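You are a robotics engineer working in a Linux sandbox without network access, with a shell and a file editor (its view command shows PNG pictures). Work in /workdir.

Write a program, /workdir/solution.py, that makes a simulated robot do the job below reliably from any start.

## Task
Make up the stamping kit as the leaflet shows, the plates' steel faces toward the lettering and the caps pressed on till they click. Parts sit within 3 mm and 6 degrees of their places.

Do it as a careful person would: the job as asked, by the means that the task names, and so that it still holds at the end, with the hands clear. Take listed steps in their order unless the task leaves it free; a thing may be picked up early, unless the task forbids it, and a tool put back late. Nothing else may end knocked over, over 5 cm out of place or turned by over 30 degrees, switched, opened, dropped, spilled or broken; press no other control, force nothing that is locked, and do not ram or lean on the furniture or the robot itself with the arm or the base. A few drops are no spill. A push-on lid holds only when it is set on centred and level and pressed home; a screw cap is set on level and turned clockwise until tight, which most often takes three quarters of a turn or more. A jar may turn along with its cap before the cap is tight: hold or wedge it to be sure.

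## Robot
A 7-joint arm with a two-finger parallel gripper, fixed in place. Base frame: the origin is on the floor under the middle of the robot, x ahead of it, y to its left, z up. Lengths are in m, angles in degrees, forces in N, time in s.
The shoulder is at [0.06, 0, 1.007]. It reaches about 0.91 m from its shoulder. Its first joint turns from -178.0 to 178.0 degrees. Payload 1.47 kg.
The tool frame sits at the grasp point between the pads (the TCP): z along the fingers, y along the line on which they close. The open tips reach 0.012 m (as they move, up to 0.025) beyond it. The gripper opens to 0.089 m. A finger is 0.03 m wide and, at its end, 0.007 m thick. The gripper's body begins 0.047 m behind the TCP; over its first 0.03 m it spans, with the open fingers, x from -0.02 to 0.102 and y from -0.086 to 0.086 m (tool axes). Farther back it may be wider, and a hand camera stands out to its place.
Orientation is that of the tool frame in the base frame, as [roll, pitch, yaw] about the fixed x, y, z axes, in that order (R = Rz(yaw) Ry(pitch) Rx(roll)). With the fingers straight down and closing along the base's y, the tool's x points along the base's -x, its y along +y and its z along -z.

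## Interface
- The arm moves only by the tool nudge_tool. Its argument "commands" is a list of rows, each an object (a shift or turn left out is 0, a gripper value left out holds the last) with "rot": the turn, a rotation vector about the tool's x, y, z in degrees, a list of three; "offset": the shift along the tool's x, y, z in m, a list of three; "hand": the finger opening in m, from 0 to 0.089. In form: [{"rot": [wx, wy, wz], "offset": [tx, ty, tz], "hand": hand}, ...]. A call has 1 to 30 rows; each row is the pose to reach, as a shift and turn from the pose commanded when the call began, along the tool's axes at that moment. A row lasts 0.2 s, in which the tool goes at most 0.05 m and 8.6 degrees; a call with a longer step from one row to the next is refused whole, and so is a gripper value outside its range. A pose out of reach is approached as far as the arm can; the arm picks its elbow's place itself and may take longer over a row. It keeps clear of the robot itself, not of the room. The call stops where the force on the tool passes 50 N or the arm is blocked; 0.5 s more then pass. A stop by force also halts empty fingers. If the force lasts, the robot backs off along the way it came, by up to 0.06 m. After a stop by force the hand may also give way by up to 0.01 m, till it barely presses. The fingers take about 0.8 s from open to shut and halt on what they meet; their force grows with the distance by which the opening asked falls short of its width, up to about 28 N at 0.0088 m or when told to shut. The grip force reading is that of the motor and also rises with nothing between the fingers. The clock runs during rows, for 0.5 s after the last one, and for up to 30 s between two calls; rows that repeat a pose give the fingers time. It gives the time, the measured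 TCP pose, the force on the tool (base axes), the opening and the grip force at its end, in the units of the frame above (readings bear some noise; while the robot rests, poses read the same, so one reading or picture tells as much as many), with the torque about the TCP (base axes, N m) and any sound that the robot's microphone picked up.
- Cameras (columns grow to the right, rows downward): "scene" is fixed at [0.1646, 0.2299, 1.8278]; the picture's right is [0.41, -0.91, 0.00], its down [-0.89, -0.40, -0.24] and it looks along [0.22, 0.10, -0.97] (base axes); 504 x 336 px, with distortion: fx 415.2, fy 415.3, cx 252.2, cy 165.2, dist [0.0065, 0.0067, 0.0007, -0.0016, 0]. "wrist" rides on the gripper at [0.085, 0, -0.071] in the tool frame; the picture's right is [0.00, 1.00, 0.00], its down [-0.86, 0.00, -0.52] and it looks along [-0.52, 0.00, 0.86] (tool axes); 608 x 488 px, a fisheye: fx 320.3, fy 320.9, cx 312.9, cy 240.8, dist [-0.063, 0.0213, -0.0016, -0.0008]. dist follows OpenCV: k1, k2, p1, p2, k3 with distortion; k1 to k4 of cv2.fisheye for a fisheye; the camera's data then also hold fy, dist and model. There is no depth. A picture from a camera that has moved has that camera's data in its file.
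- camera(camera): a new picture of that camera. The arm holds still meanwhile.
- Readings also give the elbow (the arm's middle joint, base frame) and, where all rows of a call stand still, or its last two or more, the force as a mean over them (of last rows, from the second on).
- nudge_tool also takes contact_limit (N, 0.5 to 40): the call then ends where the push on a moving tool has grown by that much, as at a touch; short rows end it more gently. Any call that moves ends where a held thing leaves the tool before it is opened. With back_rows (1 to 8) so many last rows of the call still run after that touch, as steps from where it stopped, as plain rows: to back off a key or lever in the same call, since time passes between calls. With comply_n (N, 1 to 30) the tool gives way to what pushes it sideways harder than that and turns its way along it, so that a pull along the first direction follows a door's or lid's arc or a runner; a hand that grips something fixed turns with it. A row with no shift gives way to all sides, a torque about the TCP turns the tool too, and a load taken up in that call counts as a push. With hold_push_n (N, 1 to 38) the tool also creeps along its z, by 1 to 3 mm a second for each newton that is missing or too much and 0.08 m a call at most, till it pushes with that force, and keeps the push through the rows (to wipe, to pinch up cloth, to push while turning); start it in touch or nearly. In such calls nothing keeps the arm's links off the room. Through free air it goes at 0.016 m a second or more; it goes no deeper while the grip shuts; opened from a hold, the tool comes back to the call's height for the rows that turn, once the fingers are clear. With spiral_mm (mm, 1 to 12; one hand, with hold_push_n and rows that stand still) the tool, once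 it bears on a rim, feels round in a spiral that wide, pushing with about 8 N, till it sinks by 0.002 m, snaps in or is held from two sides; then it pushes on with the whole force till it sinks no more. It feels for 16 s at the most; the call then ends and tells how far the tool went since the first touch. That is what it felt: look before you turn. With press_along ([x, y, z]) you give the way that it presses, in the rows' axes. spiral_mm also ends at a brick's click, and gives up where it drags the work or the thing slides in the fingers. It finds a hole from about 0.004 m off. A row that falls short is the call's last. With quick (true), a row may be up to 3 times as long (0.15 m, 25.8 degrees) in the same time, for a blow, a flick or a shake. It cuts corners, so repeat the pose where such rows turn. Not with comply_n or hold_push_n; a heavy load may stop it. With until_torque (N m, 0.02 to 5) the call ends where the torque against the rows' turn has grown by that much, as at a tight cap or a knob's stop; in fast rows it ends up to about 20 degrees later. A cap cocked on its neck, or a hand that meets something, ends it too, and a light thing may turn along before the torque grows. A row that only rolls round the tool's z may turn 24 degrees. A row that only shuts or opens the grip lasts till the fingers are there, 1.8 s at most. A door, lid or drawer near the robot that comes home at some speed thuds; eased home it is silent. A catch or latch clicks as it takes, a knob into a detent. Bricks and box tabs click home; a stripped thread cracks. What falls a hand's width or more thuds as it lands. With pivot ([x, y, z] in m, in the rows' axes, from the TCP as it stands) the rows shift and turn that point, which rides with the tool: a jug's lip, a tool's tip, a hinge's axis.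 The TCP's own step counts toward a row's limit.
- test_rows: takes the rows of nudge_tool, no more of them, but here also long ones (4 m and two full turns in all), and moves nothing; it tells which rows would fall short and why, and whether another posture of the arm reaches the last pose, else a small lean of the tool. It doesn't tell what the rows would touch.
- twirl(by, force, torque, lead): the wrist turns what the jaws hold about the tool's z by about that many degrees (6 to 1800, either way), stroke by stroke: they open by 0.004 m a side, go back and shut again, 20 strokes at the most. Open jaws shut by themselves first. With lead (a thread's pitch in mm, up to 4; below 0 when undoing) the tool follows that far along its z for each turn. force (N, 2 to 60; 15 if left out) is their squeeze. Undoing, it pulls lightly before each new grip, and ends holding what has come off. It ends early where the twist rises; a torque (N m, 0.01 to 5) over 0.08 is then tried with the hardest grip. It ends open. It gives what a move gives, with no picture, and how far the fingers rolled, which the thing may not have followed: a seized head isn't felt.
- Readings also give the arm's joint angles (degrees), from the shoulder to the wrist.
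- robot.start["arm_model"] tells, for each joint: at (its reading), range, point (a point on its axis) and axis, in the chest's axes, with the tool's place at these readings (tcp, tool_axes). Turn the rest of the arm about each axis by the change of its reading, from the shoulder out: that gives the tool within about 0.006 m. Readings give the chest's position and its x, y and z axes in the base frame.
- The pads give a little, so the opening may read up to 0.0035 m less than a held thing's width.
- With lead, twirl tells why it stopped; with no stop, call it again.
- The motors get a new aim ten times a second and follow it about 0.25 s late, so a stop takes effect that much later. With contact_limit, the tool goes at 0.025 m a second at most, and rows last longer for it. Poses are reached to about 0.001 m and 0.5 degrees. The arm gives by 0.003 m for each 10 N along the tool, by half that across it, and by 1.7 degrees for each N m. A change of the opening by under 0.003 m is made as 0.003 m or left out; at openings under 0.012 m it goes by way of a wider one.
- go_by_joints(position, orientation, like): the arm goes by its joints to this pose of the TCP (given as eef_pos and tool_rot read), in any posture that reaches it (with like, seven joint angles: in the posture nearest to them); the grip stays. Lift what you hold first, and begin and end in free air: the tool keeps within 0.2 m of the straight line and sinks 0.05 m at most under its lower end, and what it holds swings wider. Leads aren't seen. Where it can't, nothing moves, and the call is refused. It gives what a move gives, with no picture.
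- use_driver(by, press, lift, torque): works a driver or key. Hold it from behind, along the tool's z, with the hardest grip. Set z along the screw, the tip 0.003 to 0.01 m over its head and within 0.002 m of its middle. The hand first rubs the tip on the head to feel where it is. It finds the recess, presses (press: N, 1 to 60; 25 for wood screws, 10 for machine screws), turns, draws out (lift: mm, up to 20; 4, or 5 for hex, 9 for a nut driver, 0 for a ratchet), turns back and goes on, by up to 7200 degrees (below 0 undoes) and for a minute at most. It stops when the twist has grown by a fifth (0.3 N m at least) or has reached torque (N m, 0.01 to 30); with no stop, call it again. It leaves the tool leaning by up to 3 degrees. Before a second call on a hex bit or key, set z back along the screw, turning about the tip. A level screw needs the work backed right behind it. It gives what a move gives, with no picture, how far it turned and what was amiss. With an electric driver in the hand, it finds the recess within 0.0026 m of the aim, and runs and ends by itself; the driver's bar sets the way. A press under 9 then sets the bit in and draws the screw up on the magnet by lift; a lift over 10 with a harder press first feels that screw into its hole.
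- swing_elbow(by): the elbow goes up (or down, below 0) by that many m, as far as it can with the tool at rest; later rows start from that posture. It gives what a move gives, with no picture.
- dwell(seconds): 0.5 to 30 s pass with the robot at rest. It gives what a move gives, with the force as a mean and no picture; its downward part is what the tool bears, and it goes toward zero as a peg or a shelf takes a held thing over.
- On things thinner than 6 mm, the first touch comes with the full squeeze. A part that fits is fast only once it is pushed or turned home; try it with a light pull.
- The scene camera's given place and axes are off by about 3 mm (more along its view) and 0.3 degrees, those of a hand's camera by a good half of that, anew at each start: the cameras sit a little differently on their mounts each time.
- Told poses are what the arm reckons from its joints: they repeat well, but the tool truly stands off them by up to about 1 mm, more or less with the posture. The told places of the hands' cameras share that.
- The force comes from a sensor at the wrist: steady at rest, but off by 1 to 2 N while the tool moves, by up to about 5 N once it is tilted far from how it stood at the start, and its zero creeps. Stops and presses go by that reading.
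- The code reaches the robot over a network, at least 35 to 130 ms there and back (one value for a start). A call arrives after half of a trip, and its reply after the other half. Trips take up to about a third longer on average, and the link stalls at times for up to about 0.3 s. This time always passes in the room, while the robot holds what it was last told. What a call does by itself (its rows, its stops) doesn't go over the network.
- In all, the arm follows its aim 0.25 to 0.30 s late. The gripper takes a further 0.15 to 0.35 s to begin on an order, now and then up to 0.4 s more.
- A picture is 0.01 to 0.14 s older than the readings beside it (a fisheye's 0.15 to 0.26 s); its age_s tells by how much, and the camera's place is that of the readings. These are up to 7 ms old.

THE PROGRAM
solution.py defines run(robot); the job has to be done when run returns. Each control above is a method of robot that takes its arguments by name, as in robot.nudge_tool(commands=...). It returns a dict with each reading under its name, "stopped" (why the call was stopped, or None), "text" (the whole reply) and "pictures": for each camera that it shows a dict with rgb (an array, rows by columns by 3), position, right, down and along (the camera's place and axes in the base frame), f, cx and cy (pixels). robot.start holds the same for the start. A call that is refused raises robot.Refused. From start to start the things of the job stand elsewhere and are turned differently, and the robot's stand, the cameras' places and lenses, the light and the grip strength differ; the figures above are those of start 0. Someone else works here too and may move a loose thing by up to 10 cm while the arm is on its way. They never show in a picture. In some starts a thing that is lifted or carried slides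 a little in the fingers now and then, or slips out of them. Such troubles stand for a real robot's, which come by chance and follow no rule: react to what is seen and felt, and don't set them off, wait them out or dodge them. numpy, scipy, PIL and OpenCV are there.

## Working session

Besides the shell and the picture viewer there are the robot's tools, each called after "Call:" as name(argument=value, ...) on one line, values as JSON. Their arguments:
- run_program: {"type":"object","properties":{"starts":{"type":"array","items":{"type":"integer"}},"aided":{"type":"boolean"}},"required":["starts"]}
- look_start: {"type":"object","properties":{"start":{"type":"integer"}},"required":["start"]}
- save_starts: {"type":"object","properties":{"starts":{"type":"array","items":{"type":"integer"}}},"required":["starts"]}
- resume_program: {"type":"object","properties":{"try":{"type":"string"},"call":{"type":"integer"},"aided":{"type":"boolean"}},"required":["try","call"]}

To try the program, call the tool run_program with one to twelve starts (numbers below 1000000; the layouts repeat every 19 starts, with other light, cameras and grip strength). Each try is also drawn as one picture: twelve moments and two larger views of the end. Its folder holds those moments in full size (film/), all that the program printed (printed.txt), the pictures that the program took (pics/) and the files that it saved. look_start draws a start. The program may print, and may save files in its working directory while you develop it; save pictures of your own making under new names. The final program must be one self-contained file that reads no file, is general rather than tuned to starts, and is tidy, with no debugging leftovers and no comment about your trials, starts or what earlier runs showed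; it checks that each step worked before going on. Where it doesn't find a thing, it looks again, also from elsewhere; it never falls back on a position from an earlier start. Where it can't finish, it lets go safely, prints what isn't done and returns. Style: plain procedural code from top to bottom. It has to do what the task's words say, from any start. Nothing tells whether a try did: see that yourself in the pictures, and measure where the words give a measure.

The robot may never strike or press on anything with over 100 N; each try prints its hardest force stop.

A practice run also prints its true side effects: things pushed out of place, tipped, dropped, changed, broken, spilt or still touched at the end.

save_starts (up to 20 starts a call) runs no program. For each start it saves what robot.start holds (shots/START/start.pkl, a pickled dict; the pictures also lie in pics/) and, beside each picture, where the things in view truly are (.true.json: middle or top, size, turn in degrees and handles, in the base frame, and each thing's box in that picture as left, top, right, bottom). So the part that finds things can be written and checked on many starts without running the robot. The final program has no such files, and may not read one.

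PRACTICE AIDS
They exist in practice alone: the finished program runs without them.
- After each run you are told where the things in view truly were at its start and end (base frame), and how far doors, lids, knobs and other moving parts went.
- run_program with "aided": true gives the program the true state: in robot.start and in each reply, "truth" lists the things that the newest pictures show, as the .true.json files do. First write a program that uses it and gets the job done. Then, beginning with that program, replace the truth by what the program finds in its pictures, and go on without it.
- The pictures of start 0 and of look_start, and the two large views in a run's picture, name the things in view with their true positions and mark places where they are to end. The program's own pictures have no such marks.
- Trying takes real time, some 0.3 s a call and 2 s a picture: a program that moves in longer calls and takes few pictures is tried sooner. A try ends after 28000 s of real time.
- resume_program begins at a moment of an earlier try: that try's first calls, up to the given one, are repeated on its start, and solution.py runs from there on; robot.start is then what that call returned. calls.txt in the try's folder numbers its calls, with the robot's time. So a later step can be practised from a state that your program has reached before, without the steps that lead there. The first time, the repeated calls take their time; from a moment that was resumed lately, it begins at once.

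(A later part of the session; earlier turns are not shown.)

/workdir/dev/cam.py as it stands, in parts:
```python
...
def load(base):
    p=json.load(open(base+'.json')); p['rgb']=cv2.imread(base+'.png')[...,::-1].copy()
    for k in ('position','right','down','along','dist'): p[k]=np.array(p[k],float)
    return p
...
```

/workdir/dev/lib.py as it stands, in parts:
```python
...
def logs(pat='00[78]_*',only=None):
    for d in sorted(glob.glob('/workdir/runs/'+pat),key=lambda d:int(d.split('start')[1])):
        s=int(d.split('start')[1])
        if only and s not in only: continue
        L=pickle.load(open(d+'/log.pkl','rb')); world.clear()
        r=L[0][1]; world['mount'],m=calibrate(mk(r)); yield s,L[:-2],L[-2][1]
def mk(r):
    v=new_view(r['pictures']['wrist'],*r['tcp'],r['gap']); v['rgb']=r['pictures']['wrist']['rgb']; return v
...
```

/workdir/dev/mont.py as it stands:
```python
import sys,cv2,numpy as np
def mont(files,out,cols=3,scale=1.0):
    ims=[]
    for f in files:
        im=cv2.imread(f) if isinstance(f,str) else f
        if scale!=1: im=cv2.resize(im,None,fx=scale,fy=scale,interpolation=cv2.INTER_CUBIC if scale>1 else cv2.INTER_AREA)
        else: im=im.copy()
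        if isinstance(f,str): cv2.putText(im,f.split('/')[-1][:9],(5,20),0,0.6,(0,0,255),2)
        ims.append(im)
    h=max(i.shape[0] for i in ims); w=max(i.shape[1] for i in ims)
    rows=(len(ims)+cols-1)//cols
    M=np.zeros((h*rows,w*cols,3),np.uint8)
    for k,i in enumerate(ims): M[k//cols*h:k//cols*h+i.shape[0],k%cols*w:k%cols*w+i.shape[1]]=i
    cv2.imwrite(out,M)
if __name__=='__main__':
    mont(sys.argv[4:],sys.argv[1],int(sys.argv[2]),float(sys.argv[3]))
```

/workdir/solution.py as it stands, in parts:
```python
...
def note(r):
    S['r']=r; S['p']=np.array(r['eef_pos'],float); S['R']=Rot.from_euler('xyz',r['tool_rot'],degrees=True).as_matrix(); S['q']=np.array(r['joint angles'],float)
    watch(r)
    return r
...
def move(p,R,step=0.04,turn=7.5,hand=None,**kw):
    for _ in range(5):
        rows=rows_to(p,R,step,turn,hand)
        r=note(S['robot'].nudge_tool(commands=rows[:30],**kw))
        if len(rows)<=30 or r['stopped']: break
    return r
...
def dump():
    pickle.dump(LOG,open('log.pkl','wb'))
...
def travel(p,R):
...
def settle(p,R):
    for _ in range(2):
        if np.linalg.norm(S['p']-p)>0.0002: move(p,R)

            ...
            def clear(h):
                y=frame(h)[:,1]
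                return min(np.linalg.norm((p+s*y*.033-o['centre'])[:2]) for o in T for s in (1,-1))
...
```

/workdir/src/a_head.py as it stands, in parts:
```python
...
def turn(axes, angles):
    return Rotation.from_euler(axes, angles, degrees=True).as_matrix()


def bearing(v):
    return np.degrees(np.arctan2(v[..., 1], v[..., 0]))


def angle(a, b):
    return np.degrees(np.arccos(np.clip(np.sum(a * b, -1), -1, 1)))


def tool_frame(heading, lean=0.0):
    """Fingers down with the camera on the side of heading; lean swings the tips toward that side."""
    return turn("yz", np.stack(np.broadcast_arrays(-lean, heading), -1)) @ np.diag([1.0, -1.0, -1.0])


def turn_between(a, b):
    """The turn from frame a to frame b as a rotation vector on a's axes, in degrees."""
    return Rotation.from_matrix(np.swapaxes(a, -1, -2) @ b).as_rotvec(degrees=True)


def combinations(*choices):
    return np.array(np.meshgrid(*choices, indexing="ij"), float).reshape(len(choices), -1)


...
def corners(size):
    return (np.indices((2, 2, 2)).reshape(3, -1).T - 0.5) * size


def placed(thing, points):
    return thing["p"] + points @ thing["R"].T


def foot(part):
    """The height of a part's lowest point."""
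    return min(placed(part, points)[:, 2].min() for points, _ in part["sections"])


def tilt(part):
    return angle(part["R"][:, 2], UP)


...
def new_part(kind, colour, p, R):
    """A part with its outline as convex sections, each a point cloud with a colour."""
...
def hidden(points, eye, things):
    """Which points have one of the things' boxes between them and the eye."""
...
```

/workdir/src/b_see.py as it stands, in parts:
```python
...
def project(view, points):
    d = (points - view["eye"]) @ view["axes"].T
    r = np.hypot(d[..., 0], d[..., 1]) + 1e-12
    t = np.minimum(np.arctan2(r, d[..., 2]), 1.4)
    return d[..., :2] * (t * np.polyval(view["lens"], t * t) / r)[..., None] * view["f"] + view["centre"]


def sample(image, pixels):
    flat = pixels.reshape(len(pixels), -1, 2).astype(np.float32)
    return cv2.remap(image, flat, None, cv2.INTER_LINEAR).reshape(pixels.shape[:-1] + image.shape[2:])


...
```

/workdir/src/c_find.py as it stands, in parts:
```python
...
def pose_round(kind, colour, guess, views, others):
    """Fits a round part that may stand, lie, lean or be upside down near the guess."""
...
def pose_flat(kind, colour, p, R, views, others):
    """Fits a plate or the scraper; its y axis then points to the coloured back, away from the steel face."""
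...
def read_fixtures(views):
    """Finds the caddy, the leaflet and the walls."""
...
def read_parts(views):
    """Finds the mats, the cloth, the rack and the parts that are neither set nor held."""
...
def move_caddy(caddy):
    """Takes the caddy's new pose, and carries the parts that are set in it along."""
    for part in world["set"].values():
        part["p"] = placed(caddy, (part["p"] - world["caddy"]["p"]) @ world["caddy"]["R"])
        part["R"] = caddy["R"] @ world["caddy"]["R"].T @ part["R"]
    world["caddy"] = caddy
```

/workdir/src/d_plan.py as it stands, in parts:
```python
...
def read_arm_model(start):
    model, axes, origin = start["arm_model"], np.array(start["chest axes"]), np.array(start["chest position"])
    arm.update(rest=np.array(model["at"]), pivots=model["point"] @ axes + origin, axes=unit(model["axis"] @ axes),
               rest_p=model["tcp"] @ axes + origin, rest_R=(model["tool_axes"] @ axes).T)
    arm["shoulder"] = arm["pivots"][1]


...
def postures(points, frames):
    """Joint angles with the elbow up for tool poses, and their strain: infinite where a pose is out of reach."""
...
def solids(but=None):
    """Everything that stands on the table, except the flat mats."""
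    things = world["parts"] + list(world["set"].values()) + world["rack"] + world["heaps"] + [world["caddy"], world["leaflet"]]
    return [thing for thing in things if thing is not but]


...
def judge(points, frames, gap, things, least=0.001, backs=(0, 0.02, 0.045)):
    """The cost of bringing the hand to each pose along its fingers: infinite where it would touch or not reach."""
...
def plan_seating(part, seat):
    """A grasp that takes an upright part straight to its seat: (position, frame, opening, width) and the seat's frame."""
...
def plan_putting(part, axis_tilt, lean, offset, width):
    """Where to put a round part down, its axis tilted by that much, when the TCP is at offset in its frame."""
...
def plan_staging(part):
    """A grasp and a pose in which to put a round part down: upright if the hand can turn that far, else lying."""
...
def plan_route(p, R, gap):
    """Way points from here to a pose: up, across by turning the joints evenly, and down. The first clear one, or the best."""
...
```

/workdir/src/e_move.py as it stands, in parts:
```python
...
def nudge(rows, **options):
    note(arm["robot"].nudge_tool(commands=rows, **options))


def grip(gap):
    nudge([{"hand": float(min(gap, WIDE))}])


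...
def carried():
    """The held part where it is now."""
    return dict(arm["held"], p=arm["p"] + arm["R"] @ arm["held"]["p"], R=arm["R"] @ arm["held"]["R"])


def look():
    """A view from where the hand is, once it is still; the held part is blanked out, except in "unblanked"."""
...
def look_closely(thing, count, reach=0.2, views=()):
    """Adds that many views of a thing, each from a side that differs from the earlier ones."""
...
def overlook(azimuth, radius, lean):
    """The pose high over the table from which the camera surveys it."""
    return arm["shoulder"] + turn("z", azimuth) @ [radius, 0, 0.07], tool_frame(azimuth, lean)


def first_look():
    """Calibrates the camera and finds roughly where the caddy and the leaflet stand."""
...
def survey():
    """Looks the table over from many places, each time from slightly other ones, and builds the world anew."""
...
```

```bash
cd /workdir; cat > src/f_job.py <<'E'


# ---------------------------------------------------------------- the job

def seat_of(k):
    """The part of a step as it is to stand."""
    kind, colour, x, y = KIT[k]
    seat = new_part(kind, colour, placed(world["caddy"], np.array([x, y, CADDY[2] / 2 - DEPTH])), world["caddy"]["R"])
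    if kind in ("head", "cap"):
        seat["p"][:2] = world["set"][k % 3]["p"][:2]
    seat["p"][2] += SEATING[kind][0] + seat["size"][2] / 2
    return seat


def is_seated(part, k, shift=0.004, degrees=8):
    seat = seat_of(k)
    facing = part["kind"] != "plate" or angle(part["R"][:, 1], seat["R"][:, 1]) < degrees
    return np.linalg.norm(part["p"] - seat["p"]) < shift and tilt(part) < degrees and facing


def forget(part):
    world["parts"] = [other for other in world["parts"] if other is not part]


def near_parts(part, reach):
    return [other for other in world["parts"] if other is not part and np.linalg.norm(other["p"] - part["p"]) < reach]


def vanished(part, views):
    """Whether the views show the bare ground through the place where the part was."""
    spots = placed(part, (corners([0.3, 0.3, 0.3]) + [0, 0, 0.2 * (part["kind"] in FLAT)]) * part["size"])
    bare = []
    for view in views:
        pixels = project(view, spots)
        visible = (sample(view["free"], pixels) > 0.99) & ~hidden(spots, view["eye"], solids(part))
        bare += list(sample(view["is"]["ground"], pixels)[visible])
    return len(bare) > 5 and np.mean(bare) > 0.75


def pose_of(part, views):
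    """The part fitted anew to the views, and let down on the table or mat if it is nearly there."""
    if part["kind"] in FLAT:
        found = pose_flat(part["kind"], part["colour"], part["p"], part["R"], views, solids(part))
    else:
        found = pose_round(part["kind"], part["colour"], part["p"], views, solids(part))
    above = min(foot(found) - world["table"] - np.array([0, MAT]), key=abs)
    return dict(found, p=found["p"] - UP * above * (abs(above) < 0.003))


def examine(part, wary):
    """Measures a part and its neighbours from close by; False if it is not there or, when wary, a neighbour is gone."""
    views = look_closely(part, 2)
    if not views or (wary and any(vanished(other, views) for other in near_parts(part, 0.16))):
        return False
    found = pose_of(part, views)
    if found["match"] < 0.6 or tilt(found) > 5:
        views = look_closely(found if found["match"] > 0.3 else part, 1, views=views)
        found = pose_of(part, views)
    if found["match"] < 0.3 or any(np.linalg.norm(other["p"] - found["p"]) < 0.015 for other in near_parts(part, 0.1)):
        return False
    part.update(found)
    for other in near_parts(part, 0.085):
        found = pose_of(other, views)
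        if found["match"] > 0.5 and found["seen"] > 40 and np.linalg.norm(found["p"] - other["p"]) < 0.015:
            other.update(found)
    return True


def locate(k, wary):
    """The part for a step, freshly measured; the table is surveyed again when things aren't where they were."""
    seat = seat_of(k)
    for attempt in range(4):
        known = [part for part in world["parts"] if (part["kind"], part["colour"]) == KIT[k][:2]]
        if attempt and not known or not known and not survey():
            survey()
            continue
        known = [part for part in world["parts"] if (part["kind"], part["colour"]) == KIT[k][:2]]
        if known:
            part = min(known, key=lambda part: tilt(part) / 90 - part["match"] + part.get("tries", 0) / 4
                       - 9 * (np.linalg.norm(part["p"] - seat["p"]) < 0.025))
            if examine(part, wary and not attempt):
                return part
            survey()
    return None


def back_off(way):
    move(arm["p"] - way * arm["R"][:, 2], step=0.02)


def pick(part, p, R, opening, width):
    """Checks the part once more from just before the grasp, takes it and lifts it."""
    if not travel(p - 0.04 * R[:, 2], R, opening):
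        return False
    view, upright = look(), tilt(part) < 7
    seen = fit(part, [view], [0.001 if part["kind"] in FLAT else 0.002, 0.002, 0, 0, 0, 0], (7, 4, 2, 2), solids(part))
    if vanished(part, [view]) or np.linalg.norm(seen["p"] - part["p"]) > 0.005 or (seen["match"] < 0.15 and seen["seen"] > 20):
        return False
    if upright and seen["match"] > 0.35:
        p, part["p"] = p + seen["p"] - part["p"], seen["p"]
    settle(p - 0.04 * R[:, 2], R)
    move(p, R, step=0.01, contact_limit=6)
    if np.linalg.norm(arm["p"] - p) > 0.004:
        back_off(0.04)
        return False
    grip(0)
    if abs(arm["gap"] - width) > min(0.005, 0.6 * width):
        grip(opening)
        back_off(0.04)
        return False
    axis, centre = part["R"][:, 2] @ arm["R"], (part["p"] - arm["p"]) @ arm["R"]
    flipped = part["kind"] in FLAT and part["R"][:, 1] @ arm["R"][:, 1] > 0
    frame = tool_frame(180 * flipped, np.degrees(np.arctan2(axis[0], -axis[2]))).T
    arm.update(held=dict(part, p=centre * [1, 0, 1], R=frame), taken=part, width=width)
    forget(part)
    move(arm["p"] + 0.04 * UP, step=0.01)
    return bool(arm["held"])


def let_go():
    """Opens a little and draws the hand back along its fingers; gives the part as it was left."""
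    part, arm["held"] = carried(), None
    grip(arm["width"] + 0.009)
    back_off(0.045)
    return part


def put_down(p, R):
    if travel(p + 0.03 * UP, R):
        move(p, R, step=0.005, contact_limit=4)
    if arm["held"] and np.linalg.norm(arm["p"] - p) < 0.015:
        part = let_go()
        world["parts"].append(dict(part, R=np.eye(3)) if tilt(part) < 20 else part)


def put_aside():
    """Puts the held part down on a free spot as it is held or, with no such spot, where it was taken."""
    held, taken = arm["held"], arm["taken"]
    ends = []
    if held["kind"] in ROUND:
        lean = np.degrees(np.arctan2(held["R"][0, 2], -held["R"][2, 2]))
        axis_tilt = 0 if abs(lean) < 60 else -90 * np.sign(lean)
        ends.append(plan_putting(carried(), axis_tilt, lean, -held["p"] @ held["R"], arm["width"]))
    R = taken["R"] @ held["R"].T
    ends = [end for cost, end in ends if cost < np.inf] + [(taken["p"] - R @ held["p"], R)]
    for end in ends:
        if arm["held"]:
            put_down(*end)


def tool_at(seat, R):
    """The tool pose, turned as little as may be from R, that has the held part in its seat."""
    frame = R @ arm["held"]["R"]
    R = (seat["R"] if seat["kind"] in FLAT else turn("z", bearing(frame[:, 1]) - 90)) @ arm["held"]["R"].T
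    return seat["p"] - R @ arm["held"]["p"], R


def take_aim(k):
    """From over the seat, measures the caddy, the barrel under a head or cap, and the part in the fingers."""
    view, standing = look(), list(world["set"].values())
    caddy = fit(world["caddy"], [view], [0.002, 0.002, 0, 0, 0, 0.5], (7, 4, 2, 2), standing)
    if caddy["match"] < 0.3 or not arm["held"]:
        return False
    move_caddy(caddy)
    if KIT[k][0] in ("head", "cap"):
        barrel = world["set"][k % 3]
        found = fit(barrel, [view], [0.001, 0.001, 0, 0, 0, 0], (4, 2, 2), solids(barrel))
        if found["match"] > 0.3 and is_seated(found, k % 3, 0.0025):
            barrel["p"] = found["p"]
    check_hold(dict(view, free=view["unblanked"]))
    return True


def check_hold(view):
    pass


def insert(k, R):
    """Takes the held part over its seat and lowers it in, feeling for the opening if it lands on the rim."""
    kind, entry = KIT[k][0], SEATING[KIT[k][0]][1]
    for _ in range(3):
        p, R = tool_at(seat_of(k), R)
        if not travel(p + (entry + 0.028) * UP + 0.012 * (kind in FLAT) * R[:, 1], R):
            return False
        if not take_aim(k):
            if arm["held"]:
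                survey()
            if not arm["held"]:
                return False
            continue
        p, R = tool_at(seat_of(k), R)
        if move(p + (entry + 0.02) * UP, R) and move(p + (entry + 0.004) * UP, R, step=0.005, contact_limit=5):
            settle(p + (entry + 0.004) * UP, R)
        if arm["held"]:
            move(p - 0.003 * UP, R, step=0.005, contact_limit=5)
        if arm["held"] and arm["p"][2] > p[2] + 0.005:
            nudge([{}] * 5, hold_push_n=9, spiral_mm=4, press_along=(-UP @ arm["R"]).tolist())
        if not arm["held"]:
            return False
        if arm["p"][2] < p[2] + 0.005:
            let_go()
            return True
        move(arm["p"] * [1, 1, 0] + (p[2] + entry + 0.028) * UP, step=0.01)
        if not arm["held"]:
            return False
    return False


def confirm(k):
    """Looks whether the part just let go stands in its seat; if not, it counts as loose."""
    seat = seat_of(k)
    found = fit(seat, [look()], [0.002, 0.002, 0, 3, 3 * (seat["kind"] in ROUND), 0], (7, 4, 2, 2), solids())
    if found["match"] > 0.25 and is_seated(found, k):
        world["set"][k] = dict(found, R=seat["R"]) if seat["kind"] in ROUND else found
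    else:
        world["parts"].append(dict(seat, match=0.0))


def press_cap(k):
    """Presses on the middle of the cap with the shut finger tips, harder and harder, until it clicks."""
    top = world["set"][k]["p"] + UP * (world["set"][k]["size"][2] / 2 + 0.002)
    heading, lean = combinations(range(0, 360, 15), (0, 10, -10, 20, -20))
    frames = tool_frame(heading, lean)
    points = top - TIP * frames[:, :, 2] + 0.014 * np.sign(lean)[:, None] * frames[:, :, 0]
    cost = judge(points + 0.01 * UP, frames, 0, solids(world["set"][k])) + abs(lean)
    best = np.argmin(cost + np.linalg.norm(turn_between(arm["R"], frames), axis=1) / 30)
    p, R = points[best], frames[best]
    if not travel(p + 0.015 * UP, R, 0):
        return
    settle(p + 0.015 * UP, R)
    move(p - 0.006 * UP, R, step=0.005, contact_limit=4)
    for force in (8, 14, 20, 26, 32, 38):
        if not arm["clicked"] and abs(arm["p"][2] - p[2]) < 0.02:
            nudge([{}] * 5, hold_push_n=force, press_along=(-UP @ arm["R"]).tolist())
    move(p + 0.02 * UP, R, step=0.01)


def do_step(k):
    """Gets one part into its seat, standing it up on a free spot first if it can't be taken there as it is."""
    arm["clicked"] = False
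    for attempt in range(9):
        part = locate(k, attempt % 2 == 0)
        if part is None:
            return False
        part["tries"] = part.get("tries", 0) + 1
        if is_seated(part, k):
            forget(part)
            world["set"][k] = part
        else:
            cost, grasp, R = plan_seating(part, seat_of(k)) if tilt(part) < 7 else (np.inf, None, None)
            other_cost, other_grasp, end = plan_staging(part) if cost > 22 and part["kind"] in ROUND else (np.inf, None, None)
            if cost < other_cost + 5:
                if pick(part, *grasp) and insert(k, R):
                    confirm(k)
            elif other_cost < np.inf and pick(part, *other_grasp):
                put_down(*end)
        if arm["held"]:
            put_aside()
        if arm["held"]:
            return False
        if k in world["set"] and KIT[k][0] == "cap":
            press_cap(k)
            if not arm["clicked"]:
                world["parts"].append(dict(world["set"].pop(k), match=0.0))
        if k in world["set"]:
            return True
    return False


def inspect():
    """Looks the kit over; parts that are no longer in their seats count as loose again."""
    views = look_closely(world["caddy"], 3, 0.26)
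    move_caddy(fit(world["caddy"], views, [0.002, 0.002, 0, 0, 0, 0.5], (7, 4, 2, 2), world["set"].values()))
    for k, part in list(world["set"].items()):
        if part["kind"] not in ("barrel", "head"):
            found = fit(part, views, [0.002, 0.002, 0.002, 3, 3, 1 * (part["kind"] in FLAT)], (5, 3, 2, 2), solids(part))


def run(robot):
    arm.clear()
    world.clear()
    arm.update(robot=robot, held=None, clicked=False)
    world.update(table=0.74, set={}, parts=[], rack=[], mats=[], heaps=[], surveys=0)
    note(robot.start)
    read_arm_model(robot.start)
    if first_look() and (survey() or survey()):
        if all(do_step(k) for k in range(len(KIT))):
            inspect()
        travel(*overlook(bearing(world["caddy"]["p"] - arm["shoulder"]), 0.36, 10))
    for k, (kind, colour, _, _) in enumerate(KIT):
        if k not in world["set"]:
            print(f"Not done: step {k + 1}, the {colour} {kind}.")
E
python3 - <<'E'
s=open('/workdir/src/f_job.py').read()
i=s.index('def locate(k, wary):'); j=s.index('def back_off')
s=s[:i]+'''def locate(k, wary):
    """The part for a step, freshly measured; the table is surveyed again when things aren't where they were."""
    for attempt in range(4):
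        if attempt:
            survey()
        known, seat = [part for part in world["parts"] if (part["kind"], part["colour"]) == KIT[k][:2]], seat_of(k)
        if known:
            part = min(known, key=lambda part: tilt(part) / 90 - part["match"] + part.get("tries", 0) / 4
                       - 9 * (np.linalg.norm(part["p"] - seat["p"]) < 0.025))
            if examine(part, wary and not attempt):
                return part
    return None


'''+s[j:]
open('/workdir/src/f_job.py','w').write(s)
E
cat > dev/hooks.py <<'E'


# ================= dev hooks (not part of the final program)
import pickle, time, traceback, sys
np.set_printoptions(suppress=True,linewidth=200,precision=1)
DEV=dict(log=[],truth=[],out=open('trace.txt','w'),t=0,ctx=[],brief=[],calls=0,pics=0,last=None)
NAMES={'silicone head':('head','rose'),'stamper cap':('cap','white'),'plain scraper':('scraper','orange'),'yellow backed plate':('plate','gold')}
def kc(t):
    n=t['name']; return NAMES.get(n) or (n.split()[-1],n.split()[0])
def say(*a): print('%6.1f'%DEV['t'],' '*len(DEV['ctx']),*a,file=DEV['out'],flush=True)
def true_of(part):
    c=[t for t in DEV['truth'] if kc(t)==(part['kind'],part['colour'])]
    return min(c,key=lambda t:np.linalg.norm(part['p']-t['centre'])) if c else None
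def desc(part,frame=None):
    if part is None: return 'None'
    s='%s %s [%.3f %.3f %.3f] tilt %.0f m %.2f n %d'%(part['colour'],part['kind'],*part['p'],tilt(part),part.get('match',0),part.get('seen',0)); t=true_of(part)
    if t:
        e=(part['p']-t['centre'])*1e3
        s+=' | err %s true tilt %d'%(e if frame is None else e@frame,t['tilt'])
        if part['kind'] in FLAT: s+=' dyaw %.0f'%((bearing(part['R'][:,0])-t['yaw']+180)%360-180)
    return s
def keep(r):
    new=r.get('truth') or []
    old=[]
    for t in DEV['truth']:
        same=[u for u in new if u['name']==t['name']]
        multi=t['name'] in ('silicone head','stamper cap')
        if not same or (multi and len(same)<3 and min(np.linalg.norm(np.subtract(u['centre'],t['centre'])) for u in same)>.02): old.append(t)
    DEV['truth']=new+old
    for n in ('silicone head','stamper cap'):
        extra=[t for t in DEV['truth'] if t['name']==n][3:]
        DEV['truth']=[t for t in DEV['truth'] if not any(t is u for u in extra)]
class Spy:
    def __init__(s,r): s.r=r; s.start=r.start; s.Refused=r.Refused
    def __getattr__(s,n):
        def f(**k):
            DEV['calls']+=1
            try: r=getattr(s.r,n)(**k)
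            except s.r.Refused as e: say('REFUSED',n,e); DEV['brief'].append('refused'); raise
            keep(r); DEV['t']=r.get('time_s',DEV['t']); DEV['last']=r
            if n=='camera':
                DEV['pics']+=1
                DEV['log'].append(('/'.join(DEV['ctx']),dict(pictures=r['pictures'],tcp=(arm['p'],arm['R']),gap=arm['gap'],truth=list(DEV['truth']),held=arm['held'] and {k:v for k,v in arm['held'].items()},t=DEV['t'])))
            elif r['stopped'] or r.get('heard') or 'spiral_mm' in k:
                extra=[l for l in r['text'].split('\n') if l.strip() and not l.startswith(('time_s','eef_pos','tool_rot','ft_','finger_','joint','elbow','chest','truth'))]
                st=(r['stopped'] or '')
                say('call',DEV['calls'],{a:b for a,b in k.items() if a not in('commands','press_along')},'z %.4f'%r['eef_pos'][2],'F',r['ft_force'],r.get('heard') or '',' '.join(extra)[:300] if 'as much as was asked' not in st else 'touch')
                if 'spiral_mm' in k: DEV['brief'].append('spiral')
                if st and 'as much as was asked' not in st and 'spiral_mm' not in k: DEV['brief'].append('STOP(%s)'%st[:25])
                if r.get('heard') and r['heard']!='snap': DEV['brief'].append('HEARD(%s)'%r['heard'])
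            return r
        return f
def wrap(name,after=None,before=None,quiet=False):
    g=globals(); f=g[name]
    def w(*a,**k):
        if before: before(*a,**k)
        DEV['ctx'].append(name); t0=time.process_time()
        try: out=f(*a,**k)
        finally: DEV['ctx'].pop()
        if after: after(out,*a,**k)
        return out
    g[name]=w
def true_caddy():
    c=[t for t in DEV['truth'] if 'caddy' in t['name']]
    return c[0] if c else None
def caddy_err(frame=np.eye(3)):
    c=true_caddy(); w=world['caddy']
    return 'm %.2f'%w['match']+(' err %s dyaw %.1f'%((w['p']-c['centre'])*1e3@frame,(bearing(w['R'][:,0])-c['yaw']+180)%360-180) if c else '')
def a_survey(ok):
    say('SURVEY',ok,'caddy',caddy_err(),'leaflet %.2f'%world['leaflet']['match'],'mats',len(world['mats']),'heaps',len(world['heaps']),'parts',len(world['parts']),'set',len(world['set']))
    DEV['brief'].append('S%d'%(len(world['parts'])+len(world['set'])+bool(arm['held'])))
    for p in world['parts']:
        t=true_of(p)
        if (t and (np.linalg.norm(p['p']-t['centre'])>.004 or abs(tilt(p)-t['tilt'])>15)) or p['match']<.45: say('   ',desc(p))
    DEV['log'].append(('world',pickle.loads(pickle.dumps(world))))
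wrap('survey',a_survey); wrap('first_look',lambda ok:say('first look',ok,'mount',world.get('mount',np.zeros(3))*1e3))
wrap('examine',lambda ok,part,w:(say('examine',ok,desc(part)),ok or DEV['brief'].append('noexam')))
wrap('vanished',lambda v,part,views:v and say('vanished',desc(part)))
def lean_of(R): return 'head %.0f tilt %.0f'%(bearing(R[:,0]),angle(R[:,2],-UP))
wrap('plan_seating',lambda o,*a:say('plan_seating %.1f'%o[0],o[1] and (lean_of(o[1][1]),o[1][2],lean_of(o[2]))))
wrap('plan_staging',lambda o,*a:(say('plan_staging %.1f'%o[0],o[1] and (lean_of(o[1][1]),o[1][2],np.round(o[2][0],3).tolist(),lean_of(o[2][1]))),DEV['brief'].append('stage' if o[0]<np.inf else 'NOPLAN')))
wrap('pick',lambda ok,part,*a:(say('pick',ok,'gap',arm['gap'],desc(carried(),arm['R']) if arm['held'] else desc(part)),ok or DEV['brief'].append('nopick')))
wrap('travel',lambda ok,p,R,*a:ok or (say('travel failed',np.round(p,3).tolist(),lean_of(R),np.round(arm['p'],3).tolist()),DEV['brief'].append('notravel')))
wrap('swing_to',lambda ok,*a:len(DEV['ctx'])>1 and (say('swing_to',ok),DEV['brief'].append('swing')))
def a_aim(ok,k):
    s=''
    if arm['held']:
        s=desc(carried(),arm['R']); c=true_caddy()
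        if KIT[k][0] in('head','cap'): s+=' || '+desc(world['set'][k%3],arm['R']).split('|')[-1]
    say('aim',ok,'caddy',caddy_err(arm['R']),'held',s)
wrap('take_aim',a_aim)
wrap('insert',lambda ok,*a:(say('insert',ok),ok or DEV['brief'].append('noinsert')))
wrap('put_down',lambda o,*a:say('put_down held',bool(arm['held']),desc(world['parts'][-1]) if world['parts'] else ''))
wrap('put_aside',lambda o:DEV['brief'].append('aside'))
wrap('confirm',lambda o,k:(say('confirm',desc(world['set'].get(k))),k in world['set'] or DEV['brief'].append('noconfirm')))
wrap('press_cap',lambda o,k:(say('press',arm['clicked']),arm['clicked'] or DEV['brief'].append('NOCLICK')))
wrap('look_closely'); wrap('inspect')
wrap('do_step',lambda ok,k:ok or DEV['brief'].append('FAILED'),lambda k:(say('=== step',k,KIT[k][:2],'call',DEV['calls']),DEV['brief'].append('|%d'%k)))
def verdict():
    c=true_caddy()
    if not c: return
    F=turn('z',c['yaw']); bad=[]; worst=0
    for k,(kind,colour,x,y) in enumerate(KIT):
        s=new_part(kind,colour,np.array(c['centre'])+F@[x,y,CADDY[2]/2-DEPTH],F); s['p'][2]+=SEATING[kind][0]+s['size'][2]/2
        t=true_of(s)
        if not t: bad.append('%d?'%k); continue
        e=(t['centre']-s['p'])@F*1e3; dy=(t['yaw']-c['yaw']+180)%360-180 if kind in FLAT else 0
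        say('final',k,kind,e,t['tilt'],dy); worst=max(worst,np.linalg.norm(e))
        if np.linalg.norm(e)>2.8 or t['tilt']>5 or abs(dy)>5: bad.append('%d:%s/%d/%d'%(k,e,t['tilt'],dy))
    print('VERDICT','ok' if not bad else bad[:4],'worst %.1f'%worst)
real_run=run
def run(robot):
    keep(robot.start); t0=time.process_time(); t1=time.time()
    try: real_run(Spy(robot))
    except Exception:
        traceback.print_exc(file=DEV['out']); print(traceback.format_exc()[-600:])
    b=' '.join(DEV['brief']); import re; b=re.sub(r'(\|\d+ )+(?=\|)','',b)
    say(b); print(b); verdict(); print('cpu %.0f real %.0f sim %.0f calls %d pics %d'%(time.process_time()-t0,time.time()-t1,DEV['t'],DEV['calls'],DEV['pics']))
    pickle.dump(DEV['log'],open('log.pkl','wb')); DEV['out'].close()
E
cat > dev/build.sh <<'E'
#!/bin/bash
cd /workdir
if [ "$1" = final ]; then cat src/*.py > solution.py; else cat src/*.py dev/hooks.py > solution.py; fi
python3 -m py_compile solution.py && wc -l solution.py
E
chmod +x dev/build.sh; dev/build.sh
cat > dev/plantest.py <<'E'
exec(open('/workdir/dev/lib.py').read())
only=[int(a) for a in sys.argv[1:]]
for s,L,T in logs('00[78]_*',only):
    st=pickle.load(open('/workdir/shots/%d/start.pkl'%(s%19),'rb')); read_arm_model(st); arm.update(held=None,gap=WIDE)
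    V=[mk(r) for tag,r in L if tag=='survey'][:8]
    world.update(table=0.74, set={}, parts=[], rack=[], mats=[], heaps=[], surveys=0)
    read_fixtures(V); read_parts(V)
    mid=bearing(world['caddy']['p']-arm['shoulder'])
    P=[overlook(*a) for a in [(mid,.42,40),(mid,.3,22),(15,.42,40),(-10,.36,30),(40,.32,25),(70,.3,25),(mid,.36,10)]]
    if s==only[0]: print(postures(np.array([p for p,_ in P]),np.array([R for _,R in P])))
    arm['p'],arm['R']=P[0]
    print('==',s)
    for k,st in enumerate(KIT):
        c=[p for p in world['parts'] if (p['kind'],p['colour'])==st[:2]]
        if not c: world['set'][k]=seat_of(k); continue
        part=min(c,key=tilt); t0=time.time()
        cost,g,R=plan_seating(part,seat_of(k)) if tilt(part)<7 else (np.inf,None,None); t1=time.time()
        o='%d %s tilt %.0f seat %.1f %.1fs'%(k,st[0],tilt(part),cost,t1-t0)
        if cost>22 and st[0] in ROUND:
            c2,g2,e=plan_staging(part); o+=' stage %.1f %.1fs'%(c2,time.time()-t1)
            if g2: o+=' lean %.0f -> %.0f open %.3f'%(angle(g2[1][:,2],-UP),angle(e[1][:,2],-UP),g2[2]); g=g2
        if g:
            t1=time.time(); r=plan_route(g[0]-.04*g[1][:,2],g[1],g[2]); o+=' route %.1fs z %.2f'%(time.time()-t1,r[0][-1,2])
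        print(o)
        forget(part); world['set'][k]=seat_of(k)
E
python3 dev/plantest.py 20 2>&1 | tail -40
```

```text
1364 solution.py
(array([[-28.95, -39.21,   0.  , 150.14,   0.01,  29.06,  -0.01],
       [-28.96, -54.82,   0.  , 147.95,   0.01,  64.86,  -0.02],
       [ 14.96, -39.21,   0.  , 150.14,   0.01,  29.06,  -0.01],
       [-10.05, -47.45,   0.  , 148.74,   0.01,  48.71,  -0.01],
       [ 39.95, -52.85,   0.  , 148.6 ,   0.01,  59.24,  -0.02],
       [ 69.95, -57.59,   0.  , 150.47,   0.01,  62.12,  -0.02],
       [-28.95, -31.48,   0.  , 130.53,   0.  ,  70.93,  -0.01]]), array([0.96, 0.36, 0.96, 0.44, 0.39, 0.46, 0.07]))
== 20
0 barrel tilt 0 seat 6.7 1.2s route 0.0s z 0.84
1 barrel tilt 103 seat inf 0.0s stage 49.9 0.8s lean 19 -> 30 open 0.049 route 0.0s z 0.85
2 barrel tilt 0 seat 7.4 1.3s route 0.0s z 0.84
3 head tilt 0 seat 10.6 1.4s route 0.0s z 0.84
4 head tilt 0 seat 11.5 1.5s route 0.0s z 0.84
5 head tilt 159 seat inf 0.0s stage 51.2 1.3s lean 39 -> 30 open 0.042 route 0.0s z 0.84
6 cap tilt 0 seat 7.2 1.7s route 0.0s z 0.84
7 cap tilt 0 seat 7.9 1.6s route 0.0s z 0.84
8 cap tilt 0 seat 8.6 1.7s route 0.0s z 0.84
9 polish tilt 0 seat 1.9 1.2s route 0.0s z 0.85
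10 polish tilt 77 seat inf 0.0s stage 18.8 1.4s lean 25 -> 53 open 0.030 route 0.1s z 0.94
11 polish tilt 180 seat inf 0.0s stage inf 1.0s
12 polish tilt 2 seat 2.4 1.4s route 0.0s z 0.85
13 plate tilt 2 seat 2.7 0.1s route 0.0s z 0.87
14 plate tilt 12 seat inf 0.0s
15 plate tilt 7 seat 2.2 0.1s route 0.0s z 0.87
16 scraper tilt 2 seat 3.6 0.1s route 0.0s z 0.85
```

Call:
run_program(starts=[16,14], aided=true)

```text
start 16: the program ran to its end; ended at 1029 s after 617 calls; force stops 0; side effects: none; picture: runs/011_start16/film.png
truly, at the start (base frame, m): stamping caddy middle [0.524, 0.271, 0.755], turned 57.0 degrees; teal stamper barrel middle [0.793, 0.115, 0.768], turned -45.0 degrees; silicone head middle [0.636, 0.082, 0.761], turned 7.0 degrees; purple stamper barrel middle [0.836, 0.072, 0.768], turned -45.0 degrees; silicone head middle [0.674, 0.019, 0.761], turned 32.0 degrees; pink stamper barrel middle [0.751, 0.157, 0.768], turned -45.0 degrees; silicone head middle [0.748, -0.016, 0.761], turned -45.0 degrees; white mini polish middle [0.428, 0.384, 0.769], turned 58.0 degrees; gold mini polish middle [0.23, 0.458, 0.777], turned -42.0 degrees; red mini polish middle [0.333, 0.366, 0.777], turned -42.0 degrees; green mini polish middle [0.264, 0.427, 0.777], turned -42.0 degrees; blue backed plate middle [0.36, 0.499, 0.785], turned -42.0 degrees; yellow backed plate middle [0.405, 0.55, 0.785], turned -42.0 degrees; red backed plate middle [0.382, 0.524, 0.785], turned -42.0 degrees; plain scraper middle [0.337, 0.474, 0.773], turned -42.0 degrees; stamper cap middle [0.707, 0.113, 0.762], turned -45.0 degrees
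truly, at the end (base frame, m): stamping caddy middle [0.524, 0.271, 0.755], turned 57.0 degrees; teal stamper barrel middle [0.502, 0.313, 0.774], turned -141.0 degrees; purple stamper barrel middle [0.528, 0.356, 0.774], turned -2.0 degrees; pink stamper barrel middle [0.555, 0.397, 0.774], turned -11.0 degrees; white mini polish middle [0.561, 0.252, 0.783], turned 32.0 degrees; gold mini polish middle [0.584, 0.286, 0.783], turned -117.0 degrees; red mini polish middle [0.606, 0.321, 0.783], turned -38.0 degrees; green mini polish middle [0.627, 0.355, 0.783], turned -28.0 degrees; blue backed plate middle [0.43, 0.241, 0.791], turned 57.0 degrees; yellow backed plate middle [0.462, 0.221, 0.791], turned 57.0 degrees; red backed plate middle [0.485, 0.207, 0.791], turned 57.0 degrees; plain scraper middle [0.514, 0.169, 0.779], turned 57.0 degrees; stamper cap middle [0.528, 0.356, 0.8], turned 0.0 degrees; stamper cap middle [0.502, 0.313, 0.8], turned 39.0 degrees; stamper cap middle [0.555, 0.397, 0.8], turned 99.0 degrees
S17 |13 noconfirm |16
VERDICT ['6:[49.4  0.9  0. ]/0/0', '8:[-50.8   0.9   0. ]/0/0', '13:[-1.4  2.5  0. ]/5/0', '14:[-0.7 -3.2  0. ]/4/0'] worst 50.8
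cpu 58 real 865 sim 1029 calls 617 pics 104

start 14: the program ran to its end; ended at 1465 s after 854 calls; force stops 0; side effects: none; picture: runs/011_start14/film.png
truly, at the start (base frame, m): stamping caddy middle [0.39, 0.355, 0.755], turned -45.0 degrees; teal stamper barrel middle [0.657, 0.181, 0.768], turned -46.0 degrees; silicone head middle [0.484, 0.188, 0.753], turned 47.0 degrees; purple stamper barrel middle [0.698, 0.138, 0.768], turned -46.0 degrees; silicone head middle [0.567, 0.095, 0.761], turned -46.0 degrees; pink stamper barrel middle [0.618, 0.248, 0.768], turned 15.0 degrees; silicone head middle [0.621, 0.062, 0.761], turned 52.0 degrees; white mini polish middle [0.172, 0.48, 0.777], turned 42.0 degrees; gold mini polish middle [0.106, 0.573, 0.777], turned 9.0 degrees; red mini polish middle [0.233, 0.467, 0.777], turned 82.0 degrees; green mini polish middle [0.129, 0.501, 0.777], turned -45.0 degrees; blue backed plate middle [0.228, 0.567, 0.785], turned -45.0 degrees; yellow backed plate middle [0.276, 0.615, 0.785], turned -45.0 degrees; red backed plate middle [0.252, 0.591, 0.785], turned -45.0 degrees; plain scraper middle [0.204, 0.543, 0.773], turned -45.0 degrees; stamper cap middle [0.57, 0.181, 0.762], turned -46.0 degrees
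truly, at the end (base frame, m): stamping caddy middle [0.384, 0.339, 0.755], turned -51.0 degrees; teal stamper barrel middle [0.431, 0.347, 0.774], turned 41.0 degrees; purple stamper barrel middle [0.463, 0.308, 0.774], turned 80.0 degrees; pink stamper barrel middle [0.495, 0.269, 0.774], turned -12.0 degrees; white mini polish middle [0.353, 0.309, 0.783], turned -62.0 degrees; gold mini polish middle [0.379, 0.277, 0.783], turned 55.0 degrees; red mini polish middle [0.406, 0.246, 0.783], turned -40.0 degrees; green mini polish middle [0.432, 0.214, 0.783], turned -179.0 degrees; blue backed plate middle [0.384, 0.434, 0.791], turned -51.0 degrees; yellow backed plate middle [0.359, 0.413, 0.791], turned -51.0 degrees; red backed plate middle [0.334, 0.393, 0.791], turned -51.0 degrees; plain scraper middle [0.292, 0.379, 0.779], turned -51.0 degrees; stamper cap middle [0.431, 0.347, 0.8], turned 100.0 degrees; stamper cap middle [0.463, 0.308, 0.8], turned -70.0 degrees; stamper cap middle [0.495, 0.269, 0.8], turned -110.0 degrees
S17 |1 spiral noconfirm |2 spiral noconfirm spiral noconfirm spiral |5 stage spiral |8 spiral |11 spiral |13 spiral spiral spiral noinsert aside noexam S17 |16
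VERDICT ['7:[-50.9  -0.4   0. ]/0/0', '8:[-100.9   -0.4    0. ]/0/0'] worst 100.9
cpu 90 real 1325 sim 1465 calls 854 pics 150
```

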